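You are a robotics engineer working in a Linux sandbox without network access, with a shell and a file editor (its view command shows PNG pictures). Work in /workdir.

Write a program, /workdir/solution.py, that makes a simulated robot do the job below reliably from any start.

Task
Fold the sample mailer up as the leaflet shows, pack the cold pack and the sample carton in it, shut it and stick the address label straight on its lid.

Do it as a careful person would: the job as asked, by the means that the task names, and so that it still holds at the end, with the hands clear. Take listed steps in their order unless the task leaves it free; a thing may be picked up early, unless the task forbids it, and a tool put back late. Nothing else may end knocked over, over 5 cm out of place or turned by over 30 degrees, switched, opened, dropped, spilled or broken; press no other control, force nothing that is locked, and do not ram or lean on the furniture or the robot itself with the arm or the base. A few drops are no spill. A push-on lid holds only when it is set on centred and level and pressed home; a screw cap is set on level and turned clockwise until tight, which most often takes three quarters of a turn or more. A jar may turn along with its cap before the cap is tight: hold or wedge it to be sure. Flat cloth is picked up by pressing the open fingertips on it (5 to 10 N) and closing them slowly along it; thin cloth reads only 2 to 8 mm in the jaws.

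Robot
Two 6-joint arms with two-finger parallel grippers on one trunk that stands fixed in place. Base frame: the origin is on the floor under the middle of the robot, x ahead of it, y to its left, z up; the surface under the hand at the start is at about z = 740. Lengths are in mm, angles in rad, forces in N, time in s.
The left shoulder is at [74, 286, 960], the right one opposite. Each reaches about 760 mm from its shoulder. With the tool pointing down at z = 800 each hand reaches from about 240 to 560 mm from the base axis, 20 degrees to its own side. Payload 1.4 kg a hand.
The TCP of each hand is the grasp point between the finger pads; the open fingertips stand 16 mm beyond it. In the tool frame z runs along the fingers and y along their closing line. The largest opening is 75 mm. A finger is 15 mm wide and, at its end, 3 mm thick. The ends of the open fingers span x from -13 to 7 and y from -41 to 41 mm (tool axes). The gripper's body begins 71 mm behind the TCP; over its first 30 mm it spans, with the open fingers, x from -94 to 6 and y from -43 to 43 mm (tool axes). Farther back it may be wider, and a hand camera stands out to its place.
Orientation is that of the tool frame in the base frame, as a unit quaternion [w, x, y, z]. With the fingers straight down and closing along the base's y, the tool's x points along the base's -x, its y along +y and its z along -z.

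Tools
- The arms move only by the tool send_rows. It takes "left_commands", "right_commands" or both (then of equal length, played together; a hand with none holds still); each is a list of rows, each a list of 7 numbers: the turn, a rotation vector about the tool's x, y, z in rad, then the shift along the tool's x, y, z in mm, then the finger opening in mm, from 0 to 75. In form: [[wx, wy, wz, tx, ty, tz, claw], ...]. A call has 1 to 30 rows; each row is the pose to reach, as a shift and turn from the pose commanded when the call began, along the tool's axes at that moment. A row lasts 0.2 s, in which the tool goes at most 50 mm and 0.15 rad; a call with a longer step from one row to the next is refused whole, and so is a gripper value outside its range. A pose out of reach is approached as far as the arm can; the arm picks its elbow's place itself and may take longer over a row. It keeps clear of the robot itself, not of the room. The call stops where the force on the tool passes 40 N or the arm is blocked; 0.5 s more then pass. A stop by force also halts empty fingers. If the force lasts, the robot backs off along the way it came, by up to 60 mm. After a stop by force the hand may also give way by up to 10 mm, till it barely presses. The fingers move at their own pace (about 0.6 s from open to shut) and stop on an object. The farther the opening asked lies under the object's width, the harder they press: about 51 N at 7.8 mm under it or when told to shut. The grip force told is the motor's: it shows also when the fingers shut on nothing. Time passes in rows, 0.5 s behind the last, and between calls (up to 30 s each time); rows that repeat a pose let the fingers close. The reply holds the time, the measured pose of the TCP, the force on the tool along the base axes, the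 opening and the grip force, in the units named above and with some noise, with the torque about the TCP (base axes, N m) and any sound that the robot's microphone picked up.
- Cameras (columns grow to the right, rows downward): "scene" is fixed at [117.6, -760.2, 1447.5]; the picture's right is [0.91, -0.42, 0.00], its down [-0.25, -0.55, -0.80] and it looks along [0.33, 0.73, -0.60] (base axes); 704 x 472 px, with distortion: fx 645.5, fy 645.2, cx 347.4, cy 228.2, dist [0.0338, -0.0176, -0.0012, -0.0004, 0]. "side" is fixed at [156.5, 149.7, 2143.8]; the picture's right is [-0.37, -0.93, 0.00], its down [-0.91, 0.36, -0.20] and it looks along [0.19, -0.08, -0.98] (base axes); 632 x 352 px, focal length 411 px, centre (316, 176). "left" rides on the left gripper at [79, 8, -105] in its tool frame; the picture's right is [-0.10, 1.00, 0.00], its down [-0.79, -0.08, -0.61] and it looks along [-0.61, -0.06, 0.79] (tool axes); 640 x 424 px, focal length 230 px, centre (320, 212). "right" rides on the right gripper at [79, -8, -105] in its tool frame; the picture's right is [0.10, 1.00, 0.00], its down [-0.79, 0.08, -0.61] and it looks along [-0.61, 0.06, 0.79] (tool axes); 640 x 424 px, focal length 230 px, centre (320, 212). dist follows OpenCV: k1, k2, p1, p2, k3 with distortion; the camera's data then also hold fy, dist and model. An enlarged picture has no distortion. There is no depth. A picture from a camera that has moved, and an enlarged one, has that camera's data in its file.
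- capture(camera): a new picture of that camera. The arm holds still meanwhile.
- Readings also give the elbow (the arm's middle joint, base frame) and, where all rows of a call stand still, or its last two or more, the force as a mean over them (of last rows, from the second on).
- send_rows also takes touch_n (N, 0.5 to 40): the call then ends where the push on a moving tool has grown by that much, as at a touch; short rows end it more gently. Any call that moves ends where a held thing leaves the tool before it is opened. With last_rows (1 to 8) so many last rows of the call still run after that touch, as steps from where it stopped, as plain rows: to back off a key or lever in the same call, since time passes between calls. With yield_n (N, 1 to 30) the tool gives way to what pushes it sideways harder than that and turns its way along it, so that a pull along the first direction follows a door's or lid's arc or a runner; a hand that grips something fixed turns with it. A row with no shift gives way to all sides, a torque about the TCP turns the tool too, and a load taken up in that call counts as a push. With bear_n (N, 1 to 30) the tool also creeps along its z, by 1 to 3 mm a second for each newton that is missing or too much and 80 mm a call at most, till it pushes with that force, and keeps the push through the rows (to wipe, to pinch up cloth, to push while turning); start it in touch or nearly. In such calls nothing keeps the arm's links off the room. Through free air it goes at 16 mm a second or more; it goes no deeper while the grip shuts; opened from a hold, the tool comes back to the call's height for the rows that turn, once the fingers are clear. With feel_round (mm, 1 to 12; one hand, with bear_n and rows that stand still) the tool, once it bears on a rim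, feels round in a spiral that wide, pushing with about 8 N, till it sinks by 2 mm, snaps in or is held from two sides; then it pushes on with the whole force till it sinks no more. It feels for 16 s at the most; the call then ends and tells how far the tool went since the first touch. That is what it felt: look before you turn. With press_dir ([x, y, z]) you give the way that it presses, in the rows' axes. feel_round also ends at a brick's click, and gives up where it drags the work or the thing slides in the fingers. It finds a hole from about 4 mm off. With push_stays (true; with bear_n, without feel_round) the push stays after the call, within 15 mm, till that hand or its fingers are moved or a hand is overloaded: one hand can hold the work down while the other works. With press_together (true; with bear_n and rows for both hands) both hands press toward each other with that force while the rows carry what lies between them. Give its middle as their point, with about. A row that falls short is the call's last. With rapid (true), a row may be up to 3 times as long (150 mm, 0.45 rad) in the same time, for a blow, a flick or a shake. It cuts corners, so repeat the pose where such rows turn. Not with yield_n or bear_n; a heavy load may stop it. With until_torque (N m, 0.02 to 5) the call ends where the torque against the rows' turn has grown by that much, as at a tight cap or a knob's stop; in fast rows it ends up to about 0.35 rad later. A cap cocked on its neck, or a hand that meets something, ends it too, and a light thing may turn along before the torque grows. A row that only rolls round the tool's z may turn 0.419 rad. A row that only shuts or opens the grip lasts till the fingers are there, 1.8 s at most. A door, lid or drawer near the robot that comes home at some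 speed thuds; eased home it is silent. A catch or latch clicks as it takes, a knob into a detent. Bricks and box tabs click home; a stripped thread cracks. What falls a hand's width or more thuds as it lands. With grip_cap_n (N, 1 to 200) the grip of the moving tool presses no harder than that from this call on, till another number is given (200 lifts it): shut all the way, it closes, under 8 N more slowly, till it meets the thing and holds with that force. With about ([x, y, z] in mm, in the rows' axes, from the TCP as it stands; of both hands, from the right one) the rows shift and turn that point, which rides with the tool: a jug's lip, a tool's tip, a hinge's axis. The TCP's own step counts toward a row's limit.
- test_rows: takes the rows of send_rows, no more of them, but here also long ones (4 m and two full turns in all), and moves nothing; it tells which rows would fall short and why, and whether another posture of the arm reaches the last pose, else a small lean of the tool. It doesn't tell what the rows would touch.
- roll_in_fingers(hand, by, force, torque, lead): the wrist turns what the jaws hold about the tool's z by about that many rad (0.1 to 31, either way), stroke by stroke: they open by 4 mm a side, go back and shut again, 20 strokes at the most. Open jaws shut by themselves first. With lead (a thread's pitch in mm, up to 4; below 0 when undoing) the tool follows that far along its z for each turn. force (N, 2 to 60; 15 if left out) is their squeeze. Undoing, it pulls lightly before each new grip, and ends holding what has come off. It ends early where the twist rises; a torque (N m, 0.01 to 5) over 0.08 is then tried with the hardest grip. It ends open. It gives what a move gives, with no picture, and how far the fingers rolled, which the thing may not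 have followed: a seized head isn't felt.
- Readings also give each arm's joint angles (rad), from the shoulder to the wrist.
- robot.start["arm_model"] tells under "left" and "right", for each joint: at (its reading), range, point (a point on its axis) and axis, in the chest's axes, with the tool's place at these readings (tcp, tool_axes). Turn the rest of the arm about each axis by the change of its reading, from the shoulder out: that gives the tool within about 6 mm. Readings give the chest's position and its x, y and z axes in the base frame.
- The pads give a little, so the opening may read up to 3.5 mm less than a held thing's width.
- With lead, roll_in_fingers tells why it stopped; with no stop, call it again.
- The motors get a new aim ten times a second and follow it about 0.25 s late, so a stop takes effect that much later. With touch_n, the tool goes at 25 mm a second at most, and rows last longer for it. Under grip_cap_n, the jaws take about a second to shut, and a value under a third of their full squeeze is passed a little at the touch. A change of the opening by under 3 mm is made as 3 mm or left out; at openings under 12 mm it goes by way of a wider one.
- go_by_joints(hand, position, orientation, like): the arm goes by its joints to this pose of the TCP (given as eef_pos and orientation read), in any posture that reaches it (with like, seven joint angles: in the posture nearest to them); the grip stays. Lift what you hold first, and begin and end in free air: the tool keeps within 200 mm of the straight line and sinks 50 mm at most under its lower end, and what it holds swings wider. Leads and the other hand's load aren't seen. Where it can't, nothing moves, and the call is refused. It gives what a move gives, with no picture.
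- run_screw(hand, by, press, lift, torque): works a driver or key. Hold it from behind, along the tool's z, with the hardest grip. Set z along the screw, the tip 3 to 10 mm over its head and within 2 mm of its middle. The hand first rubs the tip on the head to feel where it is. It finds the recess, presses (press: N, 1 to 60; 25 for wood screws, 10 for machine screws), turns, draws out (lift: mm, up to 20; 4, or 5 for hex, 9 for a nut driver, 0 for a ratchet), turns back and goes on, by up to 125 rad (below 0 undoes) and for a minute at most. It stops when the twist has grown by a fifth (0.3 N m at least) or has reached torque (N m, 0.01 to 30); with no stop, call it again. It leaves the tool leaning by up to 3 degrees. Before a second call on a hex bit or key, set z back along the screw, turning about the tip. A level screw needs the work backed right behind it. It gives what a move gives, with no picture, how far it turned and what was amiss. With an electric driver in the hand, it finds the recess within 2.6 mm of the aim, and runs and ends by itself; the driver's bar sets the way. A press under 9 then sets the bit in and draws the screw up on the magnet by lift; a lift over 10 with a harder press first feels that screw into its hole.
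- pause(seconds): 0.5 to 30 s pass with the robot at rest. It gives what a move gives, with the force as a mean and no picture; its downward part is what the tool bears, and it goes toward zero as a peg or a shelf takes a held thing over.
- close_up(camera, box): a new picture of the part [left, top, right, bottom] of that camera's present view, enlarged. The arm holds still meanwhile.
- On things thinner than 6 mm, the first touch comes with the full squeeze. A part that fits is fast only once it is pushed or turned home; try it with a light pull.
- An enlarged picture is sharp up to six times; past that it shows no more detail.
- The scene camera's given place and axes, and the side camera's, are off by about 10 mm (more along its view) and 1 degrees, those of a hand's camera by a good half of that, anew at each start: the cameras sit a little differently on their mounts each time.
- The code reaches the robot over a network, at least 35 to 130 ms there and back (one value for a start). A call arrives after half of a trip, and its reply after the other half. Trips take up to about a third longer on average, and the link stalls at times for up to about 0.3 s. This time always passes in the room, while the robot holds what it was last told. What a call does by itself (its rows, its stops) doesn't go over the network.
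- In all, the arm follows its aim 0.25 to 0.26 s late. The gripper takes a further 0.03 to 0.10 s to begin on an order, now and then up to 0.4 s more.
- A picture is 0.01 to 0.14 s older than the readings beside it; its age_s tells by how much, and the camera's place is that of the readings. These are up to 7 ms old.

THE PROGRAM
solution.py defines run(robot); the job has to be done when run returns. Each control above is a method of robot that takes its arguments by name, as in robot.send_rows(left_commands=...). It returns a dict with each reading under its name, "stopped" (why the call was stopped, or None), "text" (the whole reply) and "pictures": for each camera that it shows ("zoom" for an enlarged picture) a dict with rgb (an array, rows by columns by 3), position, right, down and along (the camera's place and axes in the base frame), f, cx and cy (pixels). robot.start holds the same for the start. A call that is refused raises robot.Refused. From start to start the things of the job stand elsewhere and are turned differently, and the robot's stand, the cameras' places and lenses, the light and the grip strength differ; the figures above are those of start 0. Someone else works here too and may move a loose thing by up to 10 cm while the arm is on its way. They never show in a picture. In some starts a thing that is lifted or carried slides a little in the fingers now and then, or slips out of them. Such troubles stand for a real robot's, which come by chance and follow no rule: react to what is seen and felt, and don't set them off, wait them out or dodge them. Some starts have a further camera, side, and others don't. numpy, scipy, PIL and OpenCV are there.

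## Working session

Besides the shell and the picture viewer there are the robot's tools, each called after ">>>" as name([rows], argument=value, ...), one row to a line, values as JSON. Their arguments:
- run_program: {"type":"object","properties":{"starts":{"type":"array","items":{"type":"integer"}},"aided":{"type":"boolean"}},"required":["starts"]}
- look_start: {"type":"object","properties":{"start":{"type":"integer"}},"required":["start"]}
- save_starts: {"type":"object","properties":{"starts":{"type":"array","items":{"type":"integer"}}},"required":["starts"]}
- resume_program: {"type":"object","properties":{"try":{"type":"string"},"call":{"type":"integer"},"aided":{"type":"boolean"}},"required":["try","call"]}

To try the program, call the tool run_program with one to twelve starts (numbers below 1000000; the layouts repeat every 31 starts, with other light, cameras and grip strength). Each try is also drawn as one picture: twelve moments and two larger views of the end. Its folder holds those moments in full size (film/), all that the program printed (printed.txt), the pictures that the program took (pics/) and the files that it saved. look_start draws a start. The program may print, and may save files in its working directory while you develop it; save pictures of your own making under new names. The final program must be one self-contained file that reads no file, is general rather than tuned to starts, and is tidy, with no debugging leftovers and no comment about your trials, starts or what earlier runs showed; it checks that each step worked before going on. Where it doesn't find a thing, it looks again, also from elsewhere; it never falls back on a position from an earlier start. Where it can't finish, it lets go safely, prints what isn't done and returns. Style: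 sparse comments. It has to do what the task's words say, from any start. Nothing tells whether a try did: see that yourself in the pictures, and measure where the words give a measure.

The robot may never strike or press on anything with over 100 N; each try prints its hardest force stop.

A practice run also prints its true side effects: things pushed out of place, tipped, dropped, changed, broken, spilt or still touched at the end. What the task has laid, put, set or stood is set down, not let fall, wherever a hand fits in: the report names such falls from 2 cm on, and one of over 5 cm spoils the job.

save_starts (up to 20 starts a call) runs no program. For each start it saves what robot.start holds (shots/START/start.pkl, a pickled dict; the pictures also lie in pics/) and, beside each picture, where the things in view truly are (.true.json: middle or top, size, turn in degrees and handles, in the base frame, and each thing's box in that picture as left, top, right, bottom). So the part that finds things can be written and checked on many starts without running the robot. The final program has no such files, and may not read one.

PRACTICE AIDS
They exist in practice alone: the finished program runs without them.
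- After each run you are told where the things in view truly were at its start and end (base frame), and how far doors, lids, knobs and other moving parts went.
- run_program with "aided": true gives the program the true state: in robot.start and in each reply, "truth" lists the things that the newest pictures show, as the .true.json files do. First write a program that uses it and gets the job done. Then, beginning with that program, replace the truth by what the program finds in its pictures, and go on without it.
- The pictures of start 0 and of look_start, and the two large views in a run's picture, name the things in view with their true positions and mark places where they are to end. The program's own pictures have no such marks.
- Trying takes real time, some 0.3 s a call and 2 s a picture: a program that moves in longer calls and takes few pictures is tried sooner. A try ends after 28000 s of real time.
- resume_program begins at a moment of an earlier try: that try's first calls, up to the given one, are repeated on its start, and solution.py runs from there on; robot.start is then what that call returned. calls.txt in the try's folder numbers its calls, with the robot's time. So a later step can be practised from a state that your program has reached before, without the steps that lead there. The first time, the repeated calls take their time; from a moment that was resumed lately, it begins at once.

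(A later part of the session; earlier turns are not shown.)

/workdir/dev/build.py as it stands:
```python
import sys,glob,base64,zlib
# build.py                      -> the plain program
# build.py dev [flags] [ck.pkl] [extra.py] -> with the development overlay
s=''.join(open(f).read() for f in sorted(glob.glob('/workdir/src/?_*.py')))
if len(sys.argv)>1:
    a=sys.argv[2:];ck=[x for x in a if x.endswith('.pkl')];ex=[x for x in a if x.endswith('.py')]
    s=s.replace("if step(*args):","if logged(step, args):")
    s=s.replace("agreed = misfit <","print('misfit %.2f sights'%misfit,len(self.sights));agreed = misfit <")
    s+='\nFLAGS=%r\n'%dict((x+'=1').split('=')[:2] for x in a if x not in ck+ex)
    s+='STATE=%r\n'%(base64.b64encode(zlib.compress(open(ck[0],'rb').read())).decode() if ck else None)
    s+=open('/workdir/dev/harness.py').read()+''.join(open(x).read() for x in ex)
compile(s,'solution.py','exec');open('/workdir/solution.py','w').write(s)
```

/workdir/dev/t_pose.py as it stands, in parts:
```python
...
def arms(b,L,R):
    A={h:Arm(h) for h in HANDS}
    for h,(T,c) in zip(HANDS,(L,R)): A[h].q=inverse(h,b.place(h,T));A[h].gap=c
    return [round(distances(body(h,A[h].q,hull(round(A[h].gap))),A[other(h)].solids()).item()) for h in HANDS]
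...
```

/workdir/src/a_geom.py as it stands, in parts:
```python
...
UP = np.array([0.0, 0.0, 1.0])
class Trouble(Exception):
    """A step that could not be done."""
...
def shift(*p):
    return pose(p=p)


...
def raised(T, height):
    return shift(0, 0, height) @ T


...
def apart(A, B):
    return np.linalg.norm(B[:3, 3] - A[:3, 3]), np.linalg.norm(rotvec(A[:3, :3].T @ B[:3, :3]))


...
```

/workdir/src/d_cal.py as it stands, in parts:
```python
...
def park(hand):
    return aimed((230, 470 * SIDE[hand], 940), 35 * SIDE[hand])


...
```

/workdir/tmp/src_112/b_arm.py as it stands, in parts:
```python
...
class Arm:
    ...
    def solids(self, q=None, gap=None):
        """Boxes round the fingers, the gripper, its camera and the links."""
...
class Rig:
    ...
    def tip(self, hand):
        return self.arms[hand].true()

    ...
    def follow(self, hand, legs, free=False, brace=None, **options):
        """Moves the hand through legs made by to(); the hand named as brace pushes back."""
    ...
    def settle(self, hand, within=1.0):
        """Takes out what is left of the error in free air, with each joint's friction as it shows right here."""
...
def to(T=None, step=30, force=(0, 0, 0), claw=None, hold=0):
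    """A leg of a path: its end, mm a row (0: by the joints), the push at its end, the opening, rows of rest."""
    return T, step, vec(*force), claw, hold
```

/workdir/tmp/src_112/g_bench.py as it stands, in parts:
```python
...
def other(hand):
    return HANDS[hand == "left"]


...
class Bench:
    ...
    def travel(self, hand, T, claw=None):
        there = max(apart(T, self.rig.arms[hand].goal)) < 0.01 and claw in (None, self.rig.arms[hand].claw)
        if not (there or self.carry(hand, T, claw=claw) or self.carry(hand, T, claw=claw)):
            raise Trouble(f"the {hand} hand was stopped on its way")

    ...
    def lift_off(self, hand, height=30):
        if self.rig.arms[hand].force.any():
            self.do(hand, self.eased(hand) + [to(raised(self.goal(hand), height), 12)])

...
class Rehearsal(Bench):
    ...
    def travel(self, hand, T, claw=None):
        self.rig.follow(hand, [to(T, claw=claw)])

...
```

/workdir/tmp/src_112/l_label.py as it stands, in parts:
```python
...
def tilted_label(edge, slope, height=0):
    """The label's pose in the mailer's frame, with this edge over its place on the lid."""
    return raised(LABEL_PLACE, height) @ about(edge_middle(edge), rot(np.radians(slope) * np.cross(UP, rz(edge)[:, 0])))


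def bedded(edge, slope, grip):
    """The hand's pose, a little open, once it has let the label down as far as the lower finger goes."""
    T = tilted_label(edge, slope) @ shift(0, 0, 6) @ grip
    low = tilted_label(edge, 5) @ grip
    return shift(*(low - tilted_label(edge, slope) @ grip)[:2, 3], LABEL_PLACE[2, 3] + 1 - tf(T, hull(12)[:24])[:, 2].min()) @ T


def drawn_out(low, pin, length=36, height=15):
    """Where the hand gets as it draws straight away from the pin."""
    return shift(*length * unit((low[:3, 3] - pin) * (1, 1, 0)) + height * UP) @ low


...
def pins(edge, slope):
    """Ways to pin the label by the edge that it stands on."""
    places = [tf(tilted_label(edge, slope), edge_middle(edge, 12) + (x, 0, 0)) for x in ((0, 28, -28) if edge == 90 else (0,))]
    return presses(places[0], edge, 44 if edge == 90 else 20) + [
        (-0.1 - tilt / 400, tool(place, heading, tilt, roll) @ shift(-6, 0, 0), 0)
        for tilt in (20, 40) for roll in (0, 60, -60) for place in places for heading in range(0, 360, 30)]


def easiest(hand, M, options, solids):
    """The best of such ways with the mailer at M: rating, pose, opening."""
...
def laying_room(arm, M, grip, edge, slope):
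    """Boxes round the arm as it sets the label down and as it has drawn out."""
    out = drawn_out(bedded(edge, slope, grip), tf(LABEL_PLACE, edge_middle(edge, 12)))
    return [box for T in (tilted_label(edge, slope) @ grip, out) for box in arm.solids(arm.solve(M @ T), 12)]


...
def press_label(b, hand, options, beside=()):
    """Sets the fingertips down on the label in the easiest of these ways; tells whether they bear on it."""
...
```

```bash
cd /workdir && cat dev/t_lab2.py; cat dev/labl.sh; python dev/t_lab2.py 2>&1 | tail -70; cat dev/harness.py
```

```text
import glob,re,os
for d in sorted(glob.glob('runs/09[5-9]_start*'))+sorted(glob.glob('runs/1[01][0-9]_start*')):
    if not os.path.exists(d+'/log.txt'): continue
    L=open(d+'/log.txt').read()
    m=re.findall(r'> peel_label \d+ (\w+) (-?\d+) (-?\d+) (\d+)',L)
    if not m or 'fit_held' not in L: continue
    S=L[L.index('fit_held'):]
    fh=re.search(r'fit_held \d+ (.*)',S)[1]
    labs=re.findall(r'label \d+ \[ *(\S+) +(\S+) +(\S+) *\] (\S+) tilt (\d+)',S)
    pin=re.findall(r'press_label (\w) \[ *(\S+) +(\S+) +(\S+)\] lag \[ *(\S+) +(\S+) +(\S+)\] F \[ *\S+ +\S+ +-9\] g(\d+)',S)
    if len(labs)<5 or not pin: continue
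    p=pin[0]
    print('%-13s'%d[5:],'%-5s %4s %3s %2s'%m[0],'| pin',p[0],'(%s %s %s)'%p[1:4],'lag',p[6],'g'+p[7],'| tilt',labs[0][4],'yaw',' '.join(l[3] for l in labs[:6]),'y',' '.join(l[1] for l in (labs[0],labs[2],labs[4])),'|',fh)
#!/bin/bash
sed -n '/fit_held/,$p' /workdir/runs/$1/log.txt | sed -E 's/ dq.*//; s/  +/ /g' | cut -c1-150
104_start60   right  155 -90  6 | pin l (-16 0 69) lag 5 g21 | tilt 18 yaw -0.2 -1.2 -0.2 -0.2 -0.2 -0.2 y 2.2 2.8 2.6 | (-3.2 -0.4 -0.8) true (-2.0 -0.9 -0.2) tilt 23
105_start60   left    55 -90  9 | pin r (-43 18 74) lag 7 g0 | tilt 36 yaw 2.5 0.5 -3.5 -3.5 -3.5 -5.5 y 5.9 2.2 2.2 | (0.3 1.0 0.5) true (-2.0 1.9 -2.3) tilt 37
106_start60   right  130 -90 15 | pin l (21 11 72) lag 1 g0 | tilt 24 yaw -0.8 0.2 2.2 2.2 2.2 2.2 y 5.3 2.2 3. | (-5.8 3.0 1.1) true (-1.6 3.7 4.0) tilt 26
107_start34   right  150 -90 12 | pin l (-15 0 71) lag 5 g20 | tilt 23 yaw -0.4 -1.4 -0.4 -0.4 -0.4 -0.4 y 1.8 2.8 3.6 | (1.5 7.7 -0.8) true (2.6 8.3 -1.2) tilt 27
107_start36   right  150 -90  3 | pin l (-15 0 72) lag 7 g20 | tilt 30 yaw -0.0 -1.0 1.0 1.0 1.0 1.0 y -0.8 -0.2 0.7 | (-0.8 2.2 1.1) true (-0.4 2.0 0.9) tilt 34
107_start40   left   120 -90  3 | pin r (10 16 71) lag 5 g0 | tilt 24 yaw 0.1 4.1 3.1 3.1 3.1 4.1 y 3.2 1.9 1.7 | (-3.4 1.4 0.6) true (-1.9 -1.0 2.9) tilt 26
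107_start45   right  135 -90  6 | pin l (-15 0 72) lag 6 g20 | tilt 28 yaw -1.1 -2.1 -0.1 -0.1 -0.1 -0.1 y 1. 0.9 1.9 | (1.0 2.5 0.8) true (0.9 2.7 0.2) tilt 32
107_start47   left    25  90  3 | pin r (-45 0 72) lag 7 g20 | tilt 30 yaw 0.6 0.6 -0.4 -0.4 -0.4 -0.4 y -2.1 -1.8 -1.6 | (3.9 1.1 -0.6) true (2.7 0.5 -0.2) tilt 33
107_start48   right  110 -90  3 | pin l (-10 16 71) lag 3 g0 | tilt 24 yaw -0.6 0.4 5.4 5.4 2.4 2.4 y 1.5 0. -1.2 | (2.9 1.7 0.2) true (7.4 1.4 -0.7) tilt 24
107_start50   left    25  90  6 | pin r (-45 0 72) lag 7 g20 | tilt 28 yaw 1.1 2.1 1.1 1.1 0.1 0.1 y 0.6 0.7 1.1 | (-1.2 -2.7 0.0) true (-3.6 -1.4 1.1) tilt 32
107_start54   left    25  90  3 | pin r (-45 0 72) lag 7 g20 | tilt 28 yaw 0.5 0.5 -1.5 -1.5 -1.5 -1.5 y -1. -0.7 -0.5 | (-1.7 5.4 0.1) true (-3.6 6.4 0.9) tilt 33
107_start55   right  155 -90  9 | pin l (-16 0 69) lag 6 g20 | tilt 19 yaw -0.3 -1.3 -0.3 -0.3 -0.3 -0.3 y 1.2 2. 2.5 | (-3.4 0.3 0.3) true (-0.4 0.1 -0.7) tilt 23
107_start56   left    25  90  3 | pin r (-45 0 72) lag 7 g20 | tilt 25 yaw 0.4 0.4 -1.6 -1.6 -2.6 -2.6 y -3.1 -1.3 -0.9 | (2.0 0.3 0.5) true (0.3 0.9 0.6) tilt 32
107_start58   right  155 -90  6 | pin l (-16 0 69) lag 5 g20 | tilt 14 yaw 0.7 -0.3 0.7 0.7 0.7 0.7 y -2.9 -1.3 -0.5 | (-2.3 1.9 0.3) true (-2.6 0.0 1.1) tilt 22
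107_start61   right  150 -90  9 | pin l (-15 0 71) lag 6 g20 | tilt 25 yaw -1.0 -2.0 0.0 0.0 0.0 0.0 y 3.5 4.5 5.2 | (-1.1 2.2 -0.3) true (-0.3 2.0 -1.2) tilt 27
110_start128  right   95 -90  3 | pin l (-10 16 71) lag 0 g0 | tilt 24 yaw -1.5 -0.5 4.5 4.5 -1.5 -1.5 y 5.9 3.8 -1.2 | (-5.2 -8.5 0.4) true (-0.3 -6.0 0.1) tilt 24
110_start132  right  110 -90 15 | pin l (-8 14 72) lag 1 g0 | tilt 24 yaw -2.3 -1.3 1.7 1.7 -0.3 0.7 y 2.8 1.1 -1. | (-1.6 -1.4 2.0) true (1.0 -0.5 0.5) tilt 25
110_start135  left    35  90  3 | pin r (-45 0 72) lag 7 g20 | tilt 27 yaw 0.9 0.9 0.9 0.9 0.9 -0.1 y 0. 0. 0. | (1.0 3.2 -0.1) true (-0.1 2.8 0.3) tilt 32
110_start98   right  150 -90  3 | pin l (-15 0 72) lag 6 g20 | tilt 27 yaw 0.5 0.5 1.5 1.5 1.5 1.5 y -1.1 -2.2 -2.3 | (1.4 2.0 0.9) true (-0.1 2.2 1.6) tilt 33
111_start10   right  155 -90  6 | pin l (-16 0 69) lag -3 g20 | tilt 9 yaw -1.1 -1.1 -1.1 -1.1 -1.1 -1.1 y 3.4 4. 3.8 | (-3.3 -4.6 -1.4) true (-1.3 -3.4 -2.3) tilt 23
111_start14   right  135 -90  6 | pin l (-15 0 72) lag 5 g20 | tilt 25 yaw -1.0 -1.0 -0.0 -0.0 -0.0 -0.0 y 1.1 2.6 2.5 | (-0.8 2.4 1.0) true (-0.4 3.0 1.2) tilt 32
111_start144  right  120 -90 24 | pin l (21 11 72) lag 1 g0 | tilt 24 yaw -1.7 -1.7 6.3 6.3 6.3 6.3 y 0.8 -5.8 -4.9 | (-2.0 0.6 2.9) true (1.1 1.7 5.5) tilt 24
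111_start15   left    25  90  6 | pin r (-44 0 74) lag 7 g20 | tilt 27 yaw 1.0 1.0 -2.0 -2.0 -2.0 -2.0 y -1.1 1.2 1.4 | (2.1 2.3 -1.8) true (-0.6 2.2 -0.7) tilt 33
111_start16   left    25  90  3 | pin r (-45 0 72) lag 7 g21 | tilt 27 yaw 1.1 1.1 0.1 0.1 0.1 0.1 y -1. -0.1 0. | (2.8 -1.9 -0.6) true (1.1 -2.1 0.2) tilt 33
111_start18   left    25  90 12 | pin r (-45 0 72) lag 6 g20 | tilt 29 yaw 0.3 1.3 0.3 0.3 -0.7 -0.7 y -1.9 -1.6 -1.8 | (2.5 0.9 -0.4) true (0.7 -1.4 -0.3) tilt 33
111_start19   left    25  90  6 | pin r (-45 0 72) lag 7 g20 | tilt 28 yaw 0.4 1.4 0.4 0.4 0.4 0.4 y 0.5 -0.6 0.4 | (-1.1 -0.5 -1.0) true (-1.9 -0.1 -0.7) tilt 33
111_start21   left    25  90  6 | pin r (-44 0 74) lag 9 g20 | tilt 29 yaw 2.6 2.6 1.6 1.6 1.6 1.6 y -2.9 -4.5 -4.2 | (0.6 1.9 -2.1) true (-2.7 1.2 0.7) tilt 33
111_start23   left    25  90  3 | pin r (-45 0 72) lag 6 g19 | tilt 28 yaw 1.0 1.0 -0.0 -0.0 -0.0 -0.0 y -1.9 -0.6 -0.4 | (2.4 -1.4 -0.2) true (0.2 -0.2 1.2) tilt 33
111_start24   right  155 -90  9 | pin l (-16 0 69) lag 6 g20 | tilt 19 yaw -1.0 -2.0 -1.0 -1.0 -0.0 -0.0 y 3.2 3.7 4.5 | (1.2 1.4 0.6) true (-0.4 0.7 0.9) tilt 23
111_start25   left    25  90  3 | pin r (-45 0 72) lag 6 g20 | tilt 26 yaw 0.8 0.8 -0.2 -0.2 -0.2 -1.2 y 0.4 0.5 0.7 | (1.5 -0.4 -0.1) true (0.0 -0.3 -0.1) tilt 33
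111_start98   right  150 -90  3 | pin l (-15 0 72) lag 5 g20 | tilt 27 yaw 0.0 1.0 1.0 1.0 1.0 2.0 y -0.7 -0.9 -0.9 | (2.0 2.6 2.8) true (1.3 2.7 4.2) tilt 32

# ---- development harness
from scipy.optimize import least_squares
import pickle,base64,zlib,time,sys,io,traceback
np.set_printoptions(precision=1,suppress=True,linewidth=200)
T0=time.time();_print=print;LOGF=open('log.txt','w');NOTES=[]
def print(*a): _print(*a,file=LOGF,flush=True)
def flag(*a): print('!!',*a);NOTES.append('[%d] '%ROBOT.n+' '.join(map(str,a)))
class Counted:
    def __init__(s,robot,n=0): s._r=robot;s.n=n;s.start=robot.start;s.Refused=robot.Refused;s.truth={};s.last={};s.pics=0
    def shot(s,tag):
        s.n+=1;r=s._r.capture(camera='scene');cv2.imwrite(f'{tag}{s.n:03d}.jpg',r['pictures']['scene']['rgb'][:,:,::-1],[1,92])
    def __getattr__(s,k):
        def f(**a):
            s.n+=1;r=getattr(s._r,k)(**a)
            if k in('capture','close_up'):
                s.pics+=1;s.last={t['name'].replace('sample mailer ',''):t for t in r.get('truth') or []};s.truth.update(s.last);RECENT.update(s.last)
            elif k!='pause': RECENT.clear()
            if r.get('stopped'):
                flag('stop in',stack(),str(r['stopped'])[:110]);s.shot('stop')
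            x=[l for l in r['text'].split('\n') if not l.startswith(('left_','right_','chest','t:','left joints','right joints','stopped','stops so far','heard: nothing')) and 'f, cx and cy' not in l and l]
            if x and k in('send_rows','pause','go_by_joints'):
                print('  [%d]'%s.n,stack(1),str(x)[:260],r.get('heard',''))
                if 'reach' in str(x) or 'leant' in str(x): NOTES.append('[%d] %s %s'%(s.n,stack(1),str(x).replace('out of reach, approached as far as the arm can','')[:130]))
            return r
        return f
RECENT={}
def stack(n=2):
    f=sys._getframe();L=[]
    while f:
        if f.f_code.co_name not in('stack','f','follow','do','hold','approach','let_go','carry','travel','lift_off','sweep','repeated','<genexpr>','send','logged','look','fit_mailer','g','sighting','sight_near'): L.append(f.f_code.co_name)
        f=f.f_back
    return '<'.join(L[:n])
class Pk(pickle.Pickler):
    def persistent_id(s,o):
        if isinstance(o,Counted): return 'robot'
        if isinstance(o,type) and o.__name__ in globals() and globals()[o.__name__] is o: return 'cls:'+o.__name__
def checkpoint(name,b):
    with open(f'ck_{name}.pkl','wb') as f: Pk(f).dump((ROBOT.n,name,b))
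    print('CK',name,'call',ROBOT.n,'pics',ROBOT.pics,'%.0fs'%(time.time()-T0))
LONG={'front wall':'front','back wall':'back','lid':'lid','tuck flap':'tuck'}
for _h in HANDS: LONG.update({_h+' front ear':_h+' front ear',_h+' back ear':_h+' back ear',_h+' outer wall':_h+' outer',_h+' wall top':_h+' top',_h+' inner wall':_h+' inner',_h+' lid wing':_h+' wing'})
def short(c): return {'front':'FW','back':'BW','lid':'LID','tuck':'TK'}.get(c) or ''.join(w[0].upper() for w in c.split())
def true_state(t):
    A={LONG[k]:v['now'] for k,v in t.items() if k in LONG};m=t.get('sample mailer')
    if m is None: return None,A
    P=[vec(0,0,0)];Q=[vec(*m['centre'])]
    for k,v in t.items():
        p=LONG.get(k,'')
        if p.endswith('outer'): P.append(vec(PANELS[p][1][0],0,0));Q.append(v['pivot'])
        if p in('front','back'): P.append(vec(0,PANELS[p][1][1],0));Q.append(v['pivot'])
        if p.endswith('inner') and p.replace('inner','outer') in A and p.replace('inner','top') in A: P.append(spot(p,A,PANELS[p][1][0],0));Q.append(v['pivot'])
    P,Q=np.array(P,float),np.array(Q,float)
    x=least_squares(lambda x:np.r_[(tf(flat(*x),P)-Q)[:,:2].ravel(),wrap(x[2]-m['yaw'])],[*m['centre'][:2],m['yaw']]).x
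    return flat(*x),A
def fmt(T): return '(%.0f %.0f %.1f)'%(*T[:2,3],yaw_of(T))
def fmt1(T): return '(%.1f %.1f %.1f)'%(*T[:2,3],yaw_of(T))
def angs(A): return ' '.join(f'{short(c)}{A[c]:.0f}' for c in CREASES if c in A and abs(A[c])>1.5)
def wh(b,h,tag=''): print(' ',tag,h,'goal',b.goal(h)[:3,3],'is',b.tip(h)[:3,3],'F',b.axes(h).T@b.rig.reply[h+'_wrist_force'],'gap',b.rig.arms[h].gap)
def snap(b,tag='',cam='scene',room=60):
    v=b.rig.zoom(cam,np.vstack([mailer_points(b.M,b.angles)+d for d in room*np.vstack([np.eye(3),-np.eye(3)[:2]])]))
    if v: cv2.imwrite(f's{ROBOT.n:03d}_{tag}.jpg',v.rgb[:,:,::-1],[1,92])
    M,A=true_state(RECENT);print('  snap',tag,ROBOT.n,fmt1(inv(b.M)@b.off@M) if M is not None else '',angs(A))
def logged(step,args):
    b=args[0]
    if isinstance(b,Rehearsal): return step(*args)
    name=step.__name__+''.join('_'+a.split()[0] for a in args[1:] if isinstance(a,str))
    if 'hold' not in name: print('>',name,ROBOT.n)
    try: ok=step(*args)
    except Miss as e: flag('miss',name,e);raise
    if not ok: flag('failed',name,'gaps',b.gap('left'),b.gap('right'),angs(b.angles))
    return ok
_fit=fit_mailer
def fit_mailer(views,M0,A0,loose,far=False):
    t=time.time();M,A,share=_fit(views,M0,A0,loose,far);TM,TA=true_state(RECENT);b=BENCH
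    if TM is not None: TM=b.off@TM
    if 'keep' in FLAGS:
        V=[dict(v.__dict__,rgb=cv2.imencode('.png',v.rgb)[1]) for v in views];pickle.dump((V,M0,A0,loose,far,TM,TA,stack(),M,A,share),open(f'look{ROBOT.n:03d}.pkl','wb'))
    bad={c:A[c]-TA[c] for c in TA if abs(A[c]-TA[c])>(5 if c in loose or c in('front','back','lid') else 12)};D=inv(TM)@M if TM is not None else np.eye(4)
    print('  look',ROBOT.n,stack(1),''.join(v.name[:2]+' ' for v in views)+'share %.2f'%share,'moved',fmt1(inv(M0)@M),'err',fmt1(D) if TM is not None else '?','|',angs(TA or A),'| off',' '.join(f'{short(c)}{d:+.0f}' for c,d in bad.items()),'%.1fs'%(time.time()-t))
    if bad or np.linalg.norm(D[:2,3])>3.5 or abs(yaw_of(D))>2 or share<=.52:
        if 'quiet' not in FLAGS: flag('look',stack(1),'%.2f'%share,fmt1(D),' '.join(f'{short(c)}{d:+.0f}' for c,d in bad.items()))
    if 'truth' in FLAGS: return M if TM is None else TM,{**A0,**TA},1
    return M,A,share
_calibrate=calibrate
def calibrate(b,count):
    ok=_calibrate(b,count);M=true_state(RECENT)[0]
    if ok and M is not None: b.off=b.M@inv(M)
    print('calibrated',ok,fmt(b.M),'vs true',fmt1(inv(M)@b.M) if M is not None else '');return ok
_sighting=sighting
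def sighting(view,name,near=None):
    T=_sighting(view,name,near);t=ROBOT.last.get(name)
    if view.name in HANDS and stack(1)!='<listcomp>':
        o='  sight %d %s %s '%(ROBOT.n,stack(1),name)+(fmt(T) if T is not None else 'none')
        if t:
            X=BENCH.off@flat(*t['centre'][:2],t['yaw']);o+=' true %s z%.0f tilt %s'%(fmt(X),t['centre'][2],t.get('tilt'))
        print(o)
    return T
def traced(name,after=None):
    f=globals()[name]
    def g(b,*a):
        if isinstance(b,Rehearsal): return f(b,*a)
        print('>',name,ROBOT.n,*[x for x in a if isinstance(x,(str,int))]);r=f(b,*a)
        if after: print('  ',after(b,*a))
        return r
    globals()[name]=g
traced('push_blank',lambda b:'%s true %s'%(fmt(b.M),ROBOT.last.get('sample mailer',{}).get('centre')))
traced('slide',lambda b,n,m:'%s by %s now %s'%(n,m[:2,3],fmt(b.things[n])))
for _n in('fold_flap','release_flap','peel_label','turn_mailer','seat_tabs','put_down'): traced(_n,lambda b,*a:'gaps %s %s'%(b.gap('left'),b.gap('right')))
def run(robot):
    global ROBOT,BENCH
    ROBOT=Counted(robot);k0=0
    if STATE:
        class U(pickle.Unpickler):
            def persistent_load(s,p): return ROBOT if p=='robot' else globals()[p[4:]]
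        ROBOT.n,k0,b=U(io.BytesIO(zlib.decompress(base64.b64decode(STATE)))).load()
    else: b=Bench(ROBOT);b.off=np.eye(4)
    BENCH=b;end='done';b.__dict__.setdefault('fetching',False)
    if STATE and 'under' not in b.room.__dict__: note(b,LABEL,b.things[LABEL])
    for a in b.rig.arms.values(): a.__dict__.setdefault('trim',np.zeros(6))
    try:
        if 'experiment' in globals(): return experiment(b)
        for k,(name,step) in enumerate(STEPS):
            if k0<=k<int(FLAGS.get('stop',99)):
                print('=====',k,name);step(b)
                for v in b.rig.lenses.values(): v.rgb=None
                if k==0: print('leaflet',fmt(b.room.blocks['leaflet'].place@shift(-150,0,0)),'edge',fmt(b.room.edge))
                if k==1: print('sites',*map(fmt,b.sites))
                checkpoint(k+1,b)
        if 'stop' not in FLAGS: withdraw(b)
    except Exception as e:
        end='ENDED in %d %s: %r'%(k if 'k' in locals() else -1,name if 'k' in locals() else '',e);print(traceback.format_exc())
        if not isinstance(e,Trouble): end+=traceback.format_exc()[-500:]
        else:
            snap(b,'end')
            try: withdraw(b)
            except Exception as e2: end+=' withdraw: %r'%e2
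    finally:
        print(end);_print('\n'.join(NOTES[-12:]));_print(end,'calls',ROBOT.n,'pics',ROBOT.pics,'%.0fs'%(time.time()-T0))
_do=Bench.do
def do(b,hand,legs,*a,**k):
    r=_do(b,hand,legs,*a,**k)
    if not isinstance(b,Rehearsal) and any(x and x in FLAGS.get('trace','').split(',') for x in stack(3).split('<')):
        n=ROBOT.n;v=b.rig.zoom(FLAGS.get('cam','scene'),np.vstack([mailer_points(b.M,b.angles)+d for d in 20*np.vstack([np.eye(3),-np.eye(3)[:2]])]))
        if v: cv2.imwrite(f't{n:03d}.jpg',v.rgb[:,:,::-1],[1,92])
        M,A=true_state(RECENT);arm=b.rig.arms[hand]
        print('   %d %s'%(n,hand[0]),b.goal(hand)[:3,3].round().astype(int),'lag',(b.goal(hand)-b.tip(hand))[:3,3].round().astype(int),'F',b.axes(hand).T@arm.force,'g%.0f'%arm.gap,fmt(inv(b.M)@b.off@M) if M is not None else '',angs(A))
    return r
Bench.do=do
_follow=Rig.follow
def follow(rig,hand,legs,*a,**k):
    r=_follow(rig,hand,legs,*a,**k);b=BENCH;arm=rig.arms[hand]
    if b.M is not None:
        g=b.goal(hand);t=b.tip(hand);q=arm.command;m=np.minimum(q-LOW,HIGH-q)
        print('   m%d %s %s'%(ROBOT.n,stack(1),hand[0]),g[:3,3].round().astype(int),'lag',(g-t)[:3,3].round().astype(int),'F',(b.axes(hand).T@arm.force).round().astype(int),'g%.0f'%arm.gap,'dq',(1000*(q-arm.q)).round().astype(int),'J%d:%.2f'%(m.argmin()+1,m.min()) if m.min()<.1 else '')
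        if 'lab' in FLAGS and any(x in stack(4) for x in('lay_label','peel_label')) and ROBOT.n>0 and not k.get('free'):
            v=rig.zoom('scene',tf(b.M,[(-100,-80,60),(100,80,100),(100,-80,60),(-100,80,100)]));t=ROBOT.last.get(LABEL)
            if v: cv2.imwrite(f'l{ROBOT.n:03d}.jpg',v.rgb[:,:,::-1],[1,92])
            if t: X=inv(b.M)@b.off@flat(*t['centre'][:2],t['yaw'],t['centre'][2]);print('  label',ROBOT.n,X[:3,3],'%.1f'%yaw_of(X),'tilt',t.get('tilt'))
    return r
Rig.follow=follow
_settle=Rig.settle
def settle(rig,hand,*a):
    n=ROBOT.n;arm=rig.arms[hand];e=(arm.goal-arm.true())[:3,3];_settle(rig,hand,*a);print('   m%d settle %d'%(ROBOT.n,ROBOT.n-n),e,(arm.goal-arm.true())[:3,3])
Rig.settle=settle
traced('stand_back',lambda b,*a:angs(b.angles))
traced('right_again')
_fit_held=fit_held
def fit_held(view,tip,grip):
    r=_fit_held(view,tip,grip);t=ROBOT.last.get(LABEL);o=''
    if t: o='true '+fmt1(inv(tip@inv(grip))@BENCH.off@flat(*t['centre'][:2],t['yaw'],t['centre'][2]))+' tilt %s'%t.get('tilt')
    print('  fit_held',ROBOT.n,None if r is None else fmt1(grip@inv(r)),o);return r
```

```bash
cd /workdir && cat > tmp/x_bed.py <<'EOF'

def lay_label(b, hand, grip, edge, tilt):
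    M, touching, helper = b.M, tilted_label(edge, tilt), other(hand)
    low = M @ bedded(edge, tilt, grip)
    bedding = [to(M @ touching @ shift(0, 0, 6) @ grip, 3, claw=12, hold=3), to(low, 2, hold=1)]
    b.rig.follow(hand, [to(M @ raised(touching, 17) @ grip, 4, hold=1)], free=True)
    b.rig.settle(hand, 1.5)
    b.rig.follow(hand, [to(M @ touching @ grip, 2, hold=1)])
    if edge == 90:
        b.rig.follow(hand, bedding[:1])
        b.rig.follow(hand, bedding[1:])
    options, beside = pins(edge, 10 if edge == 90 else tilt), laying_room(b.rig.arms[hand], M, grip, edge, tilt)
    while not press_label(b, helper, options, beside):
        b.rig.follow(helper, [to(raised(b.rig.tip(helper), 30), 12)])
        options = [option for option in options if option[2] == 0 and apart(b.M @ option[1], b.rig.tip(helper))[1] > 0.5]
        if easiest(helper, b.M, options, b.solids(helper))[0] < 0:
            raise Trouble("the label cannot be pinned down")
    if edge != 90:
        b.rig.follow(hand, bedding)
    b.rig.follow(helper, [to(raised(b.rig.arms[helper].goal, -4), 2, -9 * UP, hold=2)])
    pin = b.rig.tip(helper)[:3, 3]
    b.rig.follow(hand, [to(drawn_out(low, pin, 30, 0), 2, hold=1), to(drawn_out(low, pin), 8)])
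    b.lift_off(helper)
    for leaving in (helper, hand):
        b.travel(leaving, park(leaving))
EOF
python dev/build.py dev keep quiet lab trace=roll_side tmp/x_bed.py
```

```text
(no output)
```

>>> run_program(starts=[118,117,112,149,180,122,128,132,40,48,144,123], aided=true)

```text
start 118: the program ran to its end; ended at 1479 s after 797 calls; force stops 1, the hardest at 40 N; side effects: none; picture: runs/116_start118/film.png
truly, at the start (base frame, mm): sample mailer middle [394.0, 57.0, 741.0], turned -34.0 degrees; cold pack middle [526.0, 418.0, 749.0], turned -110.0 degrees; sample mailer inside top [396.0, 61.0, 743.0], turned -34.0 degrees; sample carton middle [361.0, 414.0, 749.0], turned -48.0 degrees; address label middle [428.0, -335.0, 816.0], turned -73.0 degrees; sample mailer front wall middle [344.0, -18.0, 741.0], turned to 0.0 degrees (shut 90.0, open 0.0); sample mailer left front ear middle [252.0, 45.0, 741.0], turned to -0.0 degrees (shut 90.0, open 0.0); sample mailer left back ear middle [351.0, 193.0, 741.0], turned to 0.0 degrees (shut 90.0, open 0.0); sample mailer right front ear middle [437.0, -79.0, 741.0], turned to -0.0 degrees (shut 90.0, open 0.0); sample mailer left outer wall middle [294.0, 124.0, 741.0], turned to -0.0 degrees (shut 90.0, open 0.0); sample mailer left lid wing middle [411.0, 263.0, 741.0], turned to 0.0 degrees (shut 90.0, open 0.0); sample mailer left inner wall middle [237.0, 163.0, 741.0], turned to -0.0 degrees (shut 90.0, open 0.0); sample mailer left wall top middle [265.0, 144.0, 741.0], turned to -0.0 degrees (shut 90.0, open 0.0); sample mailer right outer wall middle [494.0, -9.0, 741.0], turned to -0.0 degrees (shut 90.0, open 0.0); sample mailer back wall middle [444.0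, 133.0, 741.0], turned to -0.0 degrees (shut 90.0, open 0.0); sample mailer lid middle [494.0, 206.0, 741.0], turned to -0.0 degrees (shut 90.0, open 0.0)
truly, at the end (base frame, mm): sample mailer middle [391.0, 118.0, 741.0], turned -78.0 degrees; cold pack middle [405.0, 84.0, 752.0], turned -168.0 degrees; sample mailer inside top [395.0, 119.0, 743.0], turned -78.0 degrees; sample carton middle [388.0, 145.0, 752.0], turned 12.0 degrees; address label middle [392.0, 106.0, 804.0], turned -79.0 degrees; sample mailer left wall top middle [373.0, 201.0, 805.0], turned to 89.1 degrees (shut 90.0, open 0.0); sample mailer left front ear middle [340.0, 194.0, 772.0], turned to 89.5 degrees (shut 90.0, open 0.0); label feeder middle [486.0, -317.0, 777.0], turned -73.0 degrees; sample mailer left outer wall middle [372.0, 204.0, 773.0], turned to 89.6 degrees (shut 90.0, open 0.0); sample mailer left inner wall middle [373.0, 197.0, 774.0], turned to 90.3 degrees (shut 90.0, open 0.0); sample mailer left lid wing middle [376.0, 188.0, 779.0], turned to 103.2 degrees (shut 90.0, open 0.0); sample mailer left back ear middle [404.0, 208.0, 771.0], turned to 89.5 degrees (shut 90.0, open 0.0); sample mailer lid middle [392.0, 118.0, 802.0], turned to 91.4 degrees (shut 90.0, open 0.0); sample mailer front wall middle [333.0, 105.0, 773.0], turned to 89.4 degrees (shut 90.0, open 0.0); sample mailer tuck flap middle [336.0, 106.0, 772.0], turned to 88.2 degrees (shut 90.0, open 0.0); sample mailer back wall middle [448.0, 130.0, 773.0], turned to 90.9 degrees (shut 90.0, open 0.0)
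truly, parts that move: sample mailer front wall turns from 90 (shut) to 0 (open) degrees: 0 at the start, 0 to 91.2 on the way, 89.4 at the end; sample mailer left front ear turns from 90 (shut) to 0 (open) degrees: -0 at the start, -0 to 172 on the way, 89.5 at the end; sample mailer left back ear turns from 90 (shut) to 0 (open) degrees: 0 at the start, -28.4 to 172 on the way, 89.5 at the end; sample mailer right front ear turns from 90 (shut) to 0 (open) degrees: -0 at the start, -0 to 172 on the way, 89.6 at the end; sample mailer left outer wall turns from 90 (shut) to 0 (open) degrees: -0 at the start, -8 to 90.7 on the way, 89.6 at the end; sample mailer left lid wing turns from 90 (shut) to 0 (open) degrees: 0 at the start, -0.3 to 172 on the way, 103.2 at the end; sample mailer left inner wall turns from 90 (shut) to 0 (open) degrees: -0 at the start, -0 to 110.4 on the way, 90.3 at the end; sample mailer left wall top turns from 90 (shut) to 0 (open) degrees: -0 at the start, -0 to 94.1 on the way, 89.1 at the end
[213] stop in raise_back<raise_walls stopped in row 4 (right hand): the force on the tool passed its limit at 40 N (the readings are from after the
[502] stop in roll_side<roll_sides stopped in row 6 (right hand): the held thing left the tool; the commanded pose is now the measured one
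done calls 797 pics 300 2626s

start 117: the program ran to its end; ended at 1485 s after 818 calls; force stops 1, the hardest at 40 N; side effects: none; picture: runs/116_start117/film.png
truly, at the start (base frame, mm): sample mailer middle [437.0, 61.0, 741.0], turned -51.0 degrees; cold pack middle [443.0, 501.0, 749.0], turned 93.0 degrees; sample mailer inside top [440.0, 63.0, 743.0], turned -51.0 degrees; sample carton middle [307.0, 430.0, 749.0], turned -7.0 degrees; address label middle [475.0, -290.0, 816.0], turned -114.0 degrees; sample mailer left inner wall middle [319.0, 209.0, 741.0], turned to 0.0 degrees (shut 90.0, open 0.0); sample mailer left wall top middle [341.0, 182.0, 741.0], turned to 0.0 degrees (shut 90.0, open 0.0); sample mailer left outer wall middle [362.0, 155.0, 741.0], turned to -0.0 degrees (shut 90.0, open 0.0); sample mailer left back ear middle [438.0, 203.0, 741.0], turned to 0.0 degrees (shut 90.0, open 0.0); label feeder middle [530.0, -315.0, 777.0], turned -114.0 degrees; sample mailer left front ear middle [298.0, 92.0, 741.0], turned to -0.0 degrees (shut 90.0, open 0.0); sample mailer left lid wing middle [515.0, 252.0, 741.0], turned to 0.0 degrees (shut 90.0, open 0.0); sample mailer back wall middle [508.0, 117.0, 741.0], turned to -0.0 degrees (shut 90.0, open 0.0); sample mailer front wall middle [367.0, 5.0, 741.0], turned to 0.0 degrees (shut 90.0, open 0.0); sample mailer lid middle [577.0, 173.0, 741.0], turned to -0.0 degrees (shut 90.0, open 0.0); sample mailer right front ear middle [437.0, -82.0, 741.0], turned to -0.0 degrees (shut 90.0, open 0.0)
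truly, at the end (base frame, mm): sample mailer middle [406.0, 104.0, 741.0], turned -80.0 degrees; cold pack middle [418.0, 67.0, 752.0], turned 10.0 degrees; sample mailer inside top [410.0, 104.0, 743.0], turned -80.0 degrees; sample carton middle [405.0, 133.0, 752.0], turned 10.0 degrees; address label middle [405.0, 91.0, 804.0], turned -81.0 degrees; sample mailer left wall top middle [391.0, 187.0, 804.0], turned to 90.7 degrees (shut 90.0, open 0.0); sample mailer left front ear middle [359.0, 182.0, 772.0], turned to 89.5 degrees (shut 90.0, open 0.0); sample mailer left outer wall middle [391.0, 191.0, 773.0], turned to 89.6 degrees (shut 90.0, open 0.0); sample mailer left inner wall middle [392.0, 184.0, 773.0], turned to 88.6 degrees (shut 90.0, open 0.0); sample mailer left lid wing middle [394.0, 174.0, 779.0], turned to 103.1 degrees (shut 90.0, open 0.0); sample mailer left back ear middle [423.0, 193.0, 771.0], turned to 89.5 degrees (shut 90.0, open 0.0); label feeder middle [530.0, -315.0, 777.0], turned -114.0 degrees; sample mailer lid middle [407.0, 104.0, 802.0], turned to 91.5 degrees (shut 90.0, open 0.0); sample mailer front wall middle [348.0, 93.0, 773.0], turned to 89.4 degrees (shut 90.0, open 0.0); sample mailer tuck flap middle [351.0, 94.0, 772.0], turned to 88.1 degrees (shut 90.0, open 0.0)
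truly, parts that move: sample mailer left inner wall turns from 90 (shut) to 0 (open) degrees: 0 at the start, 0 to 111.4 on the way, 88.6 at the end; sample mailer left wall top turns from 90 (shut) to 0 (open) degrees: 0 at the start, 0 to 99 on the way, 90.7 at the end; sample mailer left outer wall turns from 90 (shut) to 0 (open) degrees: -0 at the start, -5.4 to 90.5 on the way, 89.6 at the end; sample mailer left back ear turns from 90 (shut) to 0 (open) degrees: 0 at the start, -30.5 to 172 on the way, 89.5 at the end; sample mailer left front ear turns from 90 (shut) to 0 (open) degrees: -0 at the start, -0 to 172 on the way, 89.5 at the end; sample mailer left lid wing turns from 90 (shut) to 0 (open) degrees: 0 at the start, 0 to 172 on the way, 103.1 at the end; sample mailer back wall turns from 90 (shut) to 0 (open) degrees: -0 at the start, -1.9 to 148.7 on the way, 90.8 at the end; sample mailer front wall turns from 90 (shut) to 0 (open) degrees: 0 at the start, 0 to 90.8 on the way, 89.4 at the end
[253] stop in take_front<pull_to_site stopped in row 5 (left hand): the held thing left the tool; the commanded pose is now the measured one
[537] stop in roll_sides<run stopped in row 5 (left hand): the force on the tool passed its limit at 40 N (the readings are from after the 
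done calls 818 pics 301 2556s

start 112: the program ran to its end; ended at 1434 s after 772 calls; force stops 0; side effects: none; picture: runs/116_start112/film.png
truly, at the start (base frame, mm): sample mailer middle [343.0, -11.0, 741.0], turned -109.0 degrees; cold pack middle [437.0, 291.0, 749.0], turned -127.0 degrees; sample mailer inside top [347.0, -12.0, 743.0], turned -109.0 degrees; sample carton middle [303.0, 308.0, 749.0], turned 133.0 degrees; address label middle [387.0, -309.0, 816.0], turned -122.0 degrees; sample mailer right outer wall middle [304.0, -124.0, 741.0], turned to -0.0 degrees (shut 90.0, open 0.0); sample mailer right wall top middle [293.0, -157.0, 741.0], turned to 0.0 degrees (shut 90.0, open 0.0); sample mailer right inner wall middle [282.0, -190.0, 741.0], turned to 0.0 degrees (shut 90.0, open 0.0); sample mailer right back ear middle [391.0, -145.0, 741.0], turned to 0.0 degrees (shut 90.0, open 0.0); sample mailer right front ear middle [223.0, -87.0, 741.0], turned to -0.0 degrees (shut 90.0, open 0.0); sample mailer back wall middle [429.0, -40.0, 741.0], turned to -0.0 degrees (shut 90.0, open 0.0); sample mailer front wall middle [257.0, 18.0, 741.0], turned to 0.0 degrees (shut 90.0, open 0.0); sample mailer left front ear middle [294.0, 123.0, 741.0], turned to -0.0 degrees (shut 90.0, open 0.0); sample mailer right lid wing middle [481.0, -164.0, 741.0], turned to 0.0 degrees (shut 90.0, open 0.0); sample mailer left wall top middle [393.0, 136.0, 741.0], turned to 0.0 degrees (shut 90.0, open 0.0); sample mailer left outer wall middle [381.0, 103.0, 741.0], turned to -0.0 degrees (shut 90.0, open 0.0)
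truly, at the end (base frame, mm): sample mailer middle [393.0, 115.0, 741.0], turned -78.0 degrees; cold pack middle [407.0, 77.0, 752.0], turned -169.0 degrees; sample mailer inside top [397.0, 115.0, 743.0], turned -78.0 degrees; sample carton middle [396.0, 143.0, 752.0], turned -168.0 degrees; address label middle [394.0, 102.0, 804.0], turned -79.0 degrees; label feeder middle [439.0, -341.0, 777.0], turned -122.0 degrees; sample mailer left wall top middle [376.0, 198.0, 805.0], turned to 89.8 degrees (shut 90.0, open 0.0); sample mailer left front ear middle [343.0, 191.0, 772.0], turned to 89.5 degrees (shut 90.0, open 0.0); sample mailer left outer wall middle [375.0, 201.0, 773.0], turned to 89.6 degrees (shut 90.0, open 0.0); sample mailer left inner wall middle [376.0, 194.0, 774.0], turned to 89.6 degrees (shut 90.0, open 0.0); sample mailer left lid wing middle [379.0, 185.0, 779.0], turned to 103.2 degrees (shut 90.0, open 0.0); sample mailer left back ear middle [407.0, 205.0, 771.0], turned to 89.5 degrees (shut 90.0, open 0.0); sample mailer lid middle [394.0, 115.0, 802.0], turned to 91.5 degrees (shut 90.0, open 0.0); sample mailer front wall middle [335.0, 103.0, 773.0], turned to 89.4 degrees (shut 90.0, open 0.0); sample mailer tuck flap middle [338.0, 103.0, 772.0], turned to 88.1 degrees (shut 90.0, open 0.0); sample mailer back wall middle [450.0, 127.0, 773.0], turned to 90.8 degrees (shut 90.0, open 0.0)
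truly, parts that move: sample mailer right outer wall turns from 90 (shut) to 0 (open) degrees: -0 at the start, -0.3 to 90.4 on the way, 89.6 at the end; sample mailer right wall top turns from 90 (shut) to 0 (open) degrees: 0 at the start, -0.3 to 99.5 on the way, 89.5 at the end; sample mailer right inner wall turns from 90 (shut) to 0 (open) degrees: 0 at the start, 0 to 109.6 on the way, 89.9 at the end; sample mailer right back ear turns from 90 (shut) to 0 (open) degrees: 0 at the start, -29 to 172 on the way, 89.5 at the end; sample mailer right front ear turns from 90 (shut) to 0 (open) degrees: -0 at the start, -0 to 172 on the way, 89.5 at the end; sample mailer back wall turns from 90 (shut) to 0 (open) degrees: -0 at the start, -2.4 to 148.4 on the way, 90.8 at the end; sample mailer front wall turns from 90 (shut) to 0 (open) degrees: 0 at the start, 0 to 91 on the way, 89.4 at the end; sample mailer left front ear turns from 90 (shut) to 0 (open) degrees: -0 at the start, -0 to 172 on the way, 89.5 at the end
[213] stop in take_front<pull_to_site stopped in row 4 (left hand): the held thing left the tool; the commanded pose is now the measured one
[473] stop in roll_side<roll_sides stopped in row 6 (right hand): the held thing left the tool; the commanded pose is now the measured one
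done calls 772 pics 293 2470s

start 149: the program ran to its end; ended at 1312 s after 713 calls; force stops 0; side effects: none; picture: runs/116_start149/film.png
truly, at the start (base frame, mm): sample mailer middle [394.0, 57.0, 741.0], turned -34.0 degrees; cold pack middle [526.0, 418.0, 749.0], turned -110.0 degrees; sample mailer inside top [396.0, 61.0, 743.0], turned -34.0 degrees; sample carton middle [361.0, 414.0, 749.0], turned -48.0 degrees; address label middle [428.0, -335.0, 816.0], turned -73.0 degrees; sample mailer front wall middle [344.0, -18.0, 741.0], turned to 0.0 degrees (shut 90.0, open 0.0); sample mailer left front ear middle [252.0, 45.0, 741.0], turned to -0.0 degrees (shut 90.0, open 0.0); sample mailer left back ear middle [351.0, 193.0, 741.0], turned to 0.0 degrees (shut 90.0, open 0.0); sample mailer left outer wall middle [294.0, 124.0, 741.0], turned to -0.0 degrees (shut 90.0, open 0.0); sample mailer right front ear middle [437.0, -79.0, 741.0], turned to -0.0 degrees (shut 90.0, open 0.0); sample mailer left lid wing middle [411.0, 263.0, 741.0], turned to 0.0 degrees (shut 90.0, open 0.0); sample mailer left wall top middle [265.0, 144.0, 741.0], turned to -0.0 degrees (shut 90.0, open 0.0); sample mailer left inner wall middle [237.0, 163.0, 741.0], turned to -0.0 degrees (shut 90.0, open 0.0); sample mailer back wall middle [444.0, 133.0, 741.0], turned to -0.0 degrees (shut 90.0, open 0.0); sample mailer right outer wall middle [494.0, -9.0, 741.0], turned to -0.0 degrees (shut 90.0, open 0.0); sample mailer lid middle [494.0, 206.0, 741.0], turned to -0.0 degrees (shut 90.0, open 0.0)
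truly, at the end (base frame, mm): sample mailer middle [364.0, 139.0, 741.0], turned -49.0 degrees; cold pack middle [387.0, 106.0, 752.0], turned -147.0 degrees; sample mailer inside top [367.0, 142.0, 743.0], turned -49.0 degrees; sample carton middle [347.0, 161.0, 752.0], turned 42.0 degrees; address label middle [428.0, -335.0, 816.0], turned -73.0 degrees; sample mailer left lid wing middle [339.0, 213.0, 859.0], turned to 103.3 degrees (shut 90.0, open 0.0); sample mailer left wall top middle [308.0, 204.0, 805.0], turned to 89.1 degrees (shut 90.0, open 0.0); sample mailer left back ear middle [333.0, 225.0, 772.0], turned to 89.5 degrees (shut 90.0, open 0.0); sample mailer left outer wall middle [306.0, 207.0, 773.0], turned to 89.6 degrees (shut 90.0, open 0.0); sample mailer left inner wall middle [311.0, 201.0, 774.0], turned to 90.2 degrees (shut 90.0, open 0.0); sample mailer left front ear middle [283.0, 183.0, 772.0], turned to 89.5 degrees (shut 90.0, open 0.0); label feeder middle [486.0, -317.0, 777.0], turned -73.0 degrees; sample mailer tuck flap middle [387.0, 160.0, 943.0], turned to 21.7 degrees (shut 90.0, open 0.0); sample mailer lid middle [403.0, 173.0, 862.0], turned to 7.3 degrees (shut 90.0, open 0.0); sample mailer back wall middle [409.0, 178.0, 773.0], turned to 89.9 degrees (shut 90.0, open 0.0); sample mailer front wall middle [319.0, 101.0, 773.0], turned to 89.8 degrees (shut 90.0, open 0.0)
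truly, parts that move: sample mailer front wall turns from 90 (shut) to 0 (open) degrees: 0 at the start, 0 to 90.7 on the way, 89.8 at the end; sample mailer left front ear turns from 90 (shut) to 0 (open) degrees: -0 at the start, -0 to 172 on the way, 89.5 at the end; sample mailer left back ear turns from 90 (shut) to 0 (open) degrees: 0 at the start, -31.4 to 172 on the way, 89.5 at the end; sample mailer left outer wall turns from 90 (shut) to 0 (open) degrees: -0 at the start, -6.7 to 90.6 on the way, 89.6 at the end; sample mailer right front ear turns from 90 (shut) to 0 (open) degrees: -0 at the start, -0 to 172 on the way, 89.5 at the end; sample mailer left lid wing turns from 90 (shut) to 0 (open) degrees: 0 at the start, 0 to 172 on the way, 103.3 at the end; sample mailer left wall top turns from 90 (shut) to 0 (open) degrees: -0 at the start, -0 to 98.2 on the way, 89.1 at the end; sample mailer left inner wall turns from 90 (shut) to 0 (open) degrees: -0 at the start, -0 to 111.7 on the way, 90.2 at the end
[435] stop in roll_side<roll_sides stopped in row 6 (right hand): the held thing left the tool; the commanded pose is now the measured one
[609] failed fold_flaps gaps 60.1 59.8 FW90 BW90 TK23 LFE90 LBE90 LO90 LT90 LI90 LW103 RFE90 RBE90 RO90 RT90 RI90 RW85
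[645] failed fold_flaps gaps 59.8 60.1 FW90 BW90 LID4 TK24 LFE90 LBE90 LO90 LT90 LI90 LW102 RFE90 RBE90 RO90 RT90 RI90 RW84
[709] failed fold_flaps gaps 60.1 60.1 FW90 BW90 LID6 TK26 LFE90 LBE90 LO90 LT90 LI90 LW102 RFE90 RBE90 RO90 RT90 RI90 RW84
ENDED in 7 folding the lid's flaps: Trouble("the lid's flaps do not stay in") calls 713 pics 285 2344s

start 180: the program ran to its end; ended at 1499 s after 788 calls; force stops 0; side effects: none; picture: runs/116_start180/film.png
truly, at the start (base frame, mm): sample mailer middle [394.0, 57.0, 741.0], turned -34.0 degrees; cold pack middle [526.0, 418.0, 749.0], turned -110.0 degrees; sample mailer inside top [396.0, 61.0, 743.0], turned -34.0 degrees; sample carton middle [361.0, 414.0, 749.0], turned -48.0 degrees; address label middle [428.0, -335.0, 816.0], turned -73.0 degrees; sample mailer front wall middle [344.0, -18.0, 741.0], turned to 0.0 degrees (shut 90.0, open 0.0); sample mailer left front ear middle [252.0, 45.0, 741.0], turned to -0.0 degrees (shut 90.0, open 0.0); sample mailer right front ear middle [437.0, -79.0, 741.0], turned to -0.0 degrees (shut 90.0, open 0.0); sample mailer left outer wall middle [294.0, 124.0, 741.0], turned to -0.0 degrees (shut 90.0, open 0.0); sample mailer left wall top middle [265.0, 144.0, 741.0], turned to -0.0 degrees (shut 90.0, open 0.0); sample mailer left inner wall middle [237.0, 163.0, 741.0], turned to -0.0 degrees (shut 90.0, open 0.0); sample mailer right outer wall middle [494.0, -9.0, 741.0], turned to -0.0 degrees (shut 90.0, open 0.0); sample mailer right wall top middle [523.0, -29.0, 741.0], turned to 0.0 degrees (shut 90.0, open 0.0); sample mailer back wall middle [444.0, 133.0, 741.0], turned to -0.0 degrees (shut 90.0, open 0.0); sample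 mailer left back ear middle [351.0, 193.0, 741.0], turned to 0.0 degrees (shut 90.0, open 0.0); sample mailer right inner wall middle [551.0, -48.0, 741.0], turned to 0.0 degrees (shut 90.0, open 0.0)
truly, at the end (base frame, mm): sample mailer middle [388.0, 117.0, 741.0], turned -79.0 degrees; cold pack middle [398.0, 79.0, 752.0], turned -170.0 degrees; sample mailer inside top [392.0, 117.0, 743.0], turned -79.0 degrees; sample carton middle [386.0, 145.0, 752.0], turned 11.0 degrees; address label middle [390.0, 106.0, 804.0], turned -80.0 degrees; sample mailer left wall top middle [372.0, 200.0, 805.0], turned to 89.2 degrees (shut 90.0, open 0.0); label feeder middle [486.0, -317.0, 777.0], turned -73.0 degrees; sample mailer left front ear middle [340.0, 194.0, 772.0], turned to 89.5 degrees (shut 90.0, open 0.0); sample mailer left outer wall middle [372.0, 204.0, 773.0], turned to 89.6 degrees (shut 90.0, open 0.0); sample mailer left inner wall middle [373.0, 197.0, 774.0], turned to 90.1 degrees (shut 90.0, open 0.0); sample mailer left lid wing middle [376.0, 187.0, 779.0], turned to 103.2 degrees (shut 90.0, open 0.0); sample mailer left back ear middle [404.0, 206.0, 771.0], turned to 89.5 degrees (shut 90.0, open 0.0); sample mailer lid middle [388.0, 117.0, 802.0], turned to 91.4 degrees (shut 90.0, open 0.0); sample mailer front wall middle [330.0, 106.0, 773.0], turned to 89.4 degrees (shut 90.0, open 0.0); sample mailer tuck flap middle [333.0, 106.0, 772.0], turned to 88.1 degrees (shut 90.0, open 0.0); sample mailer back wall middle [445.0, 127.0, 773.0], turned to 90.9 degrees (shut 90.0, open 0.0)
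truly, parts that move: sample mailer front wall turns from 90 (shut) to 0 (open) degrees: 0 at the start, 0 to 91.5 on the way, 89.4 at the end; sample mailer left front ear turns from 90 (shut) to 0 (open) degrees: -0 at the start, -0 to 172 on the way, 89.5 at the end; sample mailer right front ear turns from 90 (shut) to 0 (open) degrees: -0 at the start, -0 to 172 on the way, 89.5 at the end; sample mailer left outer wall turns from 90 (shut) to 0 (open) degrees: -0 at the start, -5.6 to 90.6 on the way, 89.6 at the end; sample mailer left wall top turns from 90 (shut) to 0 (open) degrees: -0 at the start, -0 to 93.6 on the way, 89.2 at the end; sample mailer left inner wall turns from 90 (shut) to 0 (open) degrees: -0 at the start, -0 to 111.4 on the way, 90.1 at the end; sample mailer right outer wall turns from 90 (shut) to 0 (open) degrees: -0 at the start, -0 to 90.5 on the way, 89.6 at the end; sample mailer right wall top turns from 90 (shut) to 0 (open) degrees: 0 at the start, -0.3 to 99.4 on the way, 90.4 at the end
[228] stop in take_front<pull_to_site stopped in row 14 (left hand): the held thing left the tool; the commanded pose is now the measured one
[441] stop in roll_side<roll_sides stopped in row 6 (left hand): the held thing left the tool; the commanded pose is now the measured one
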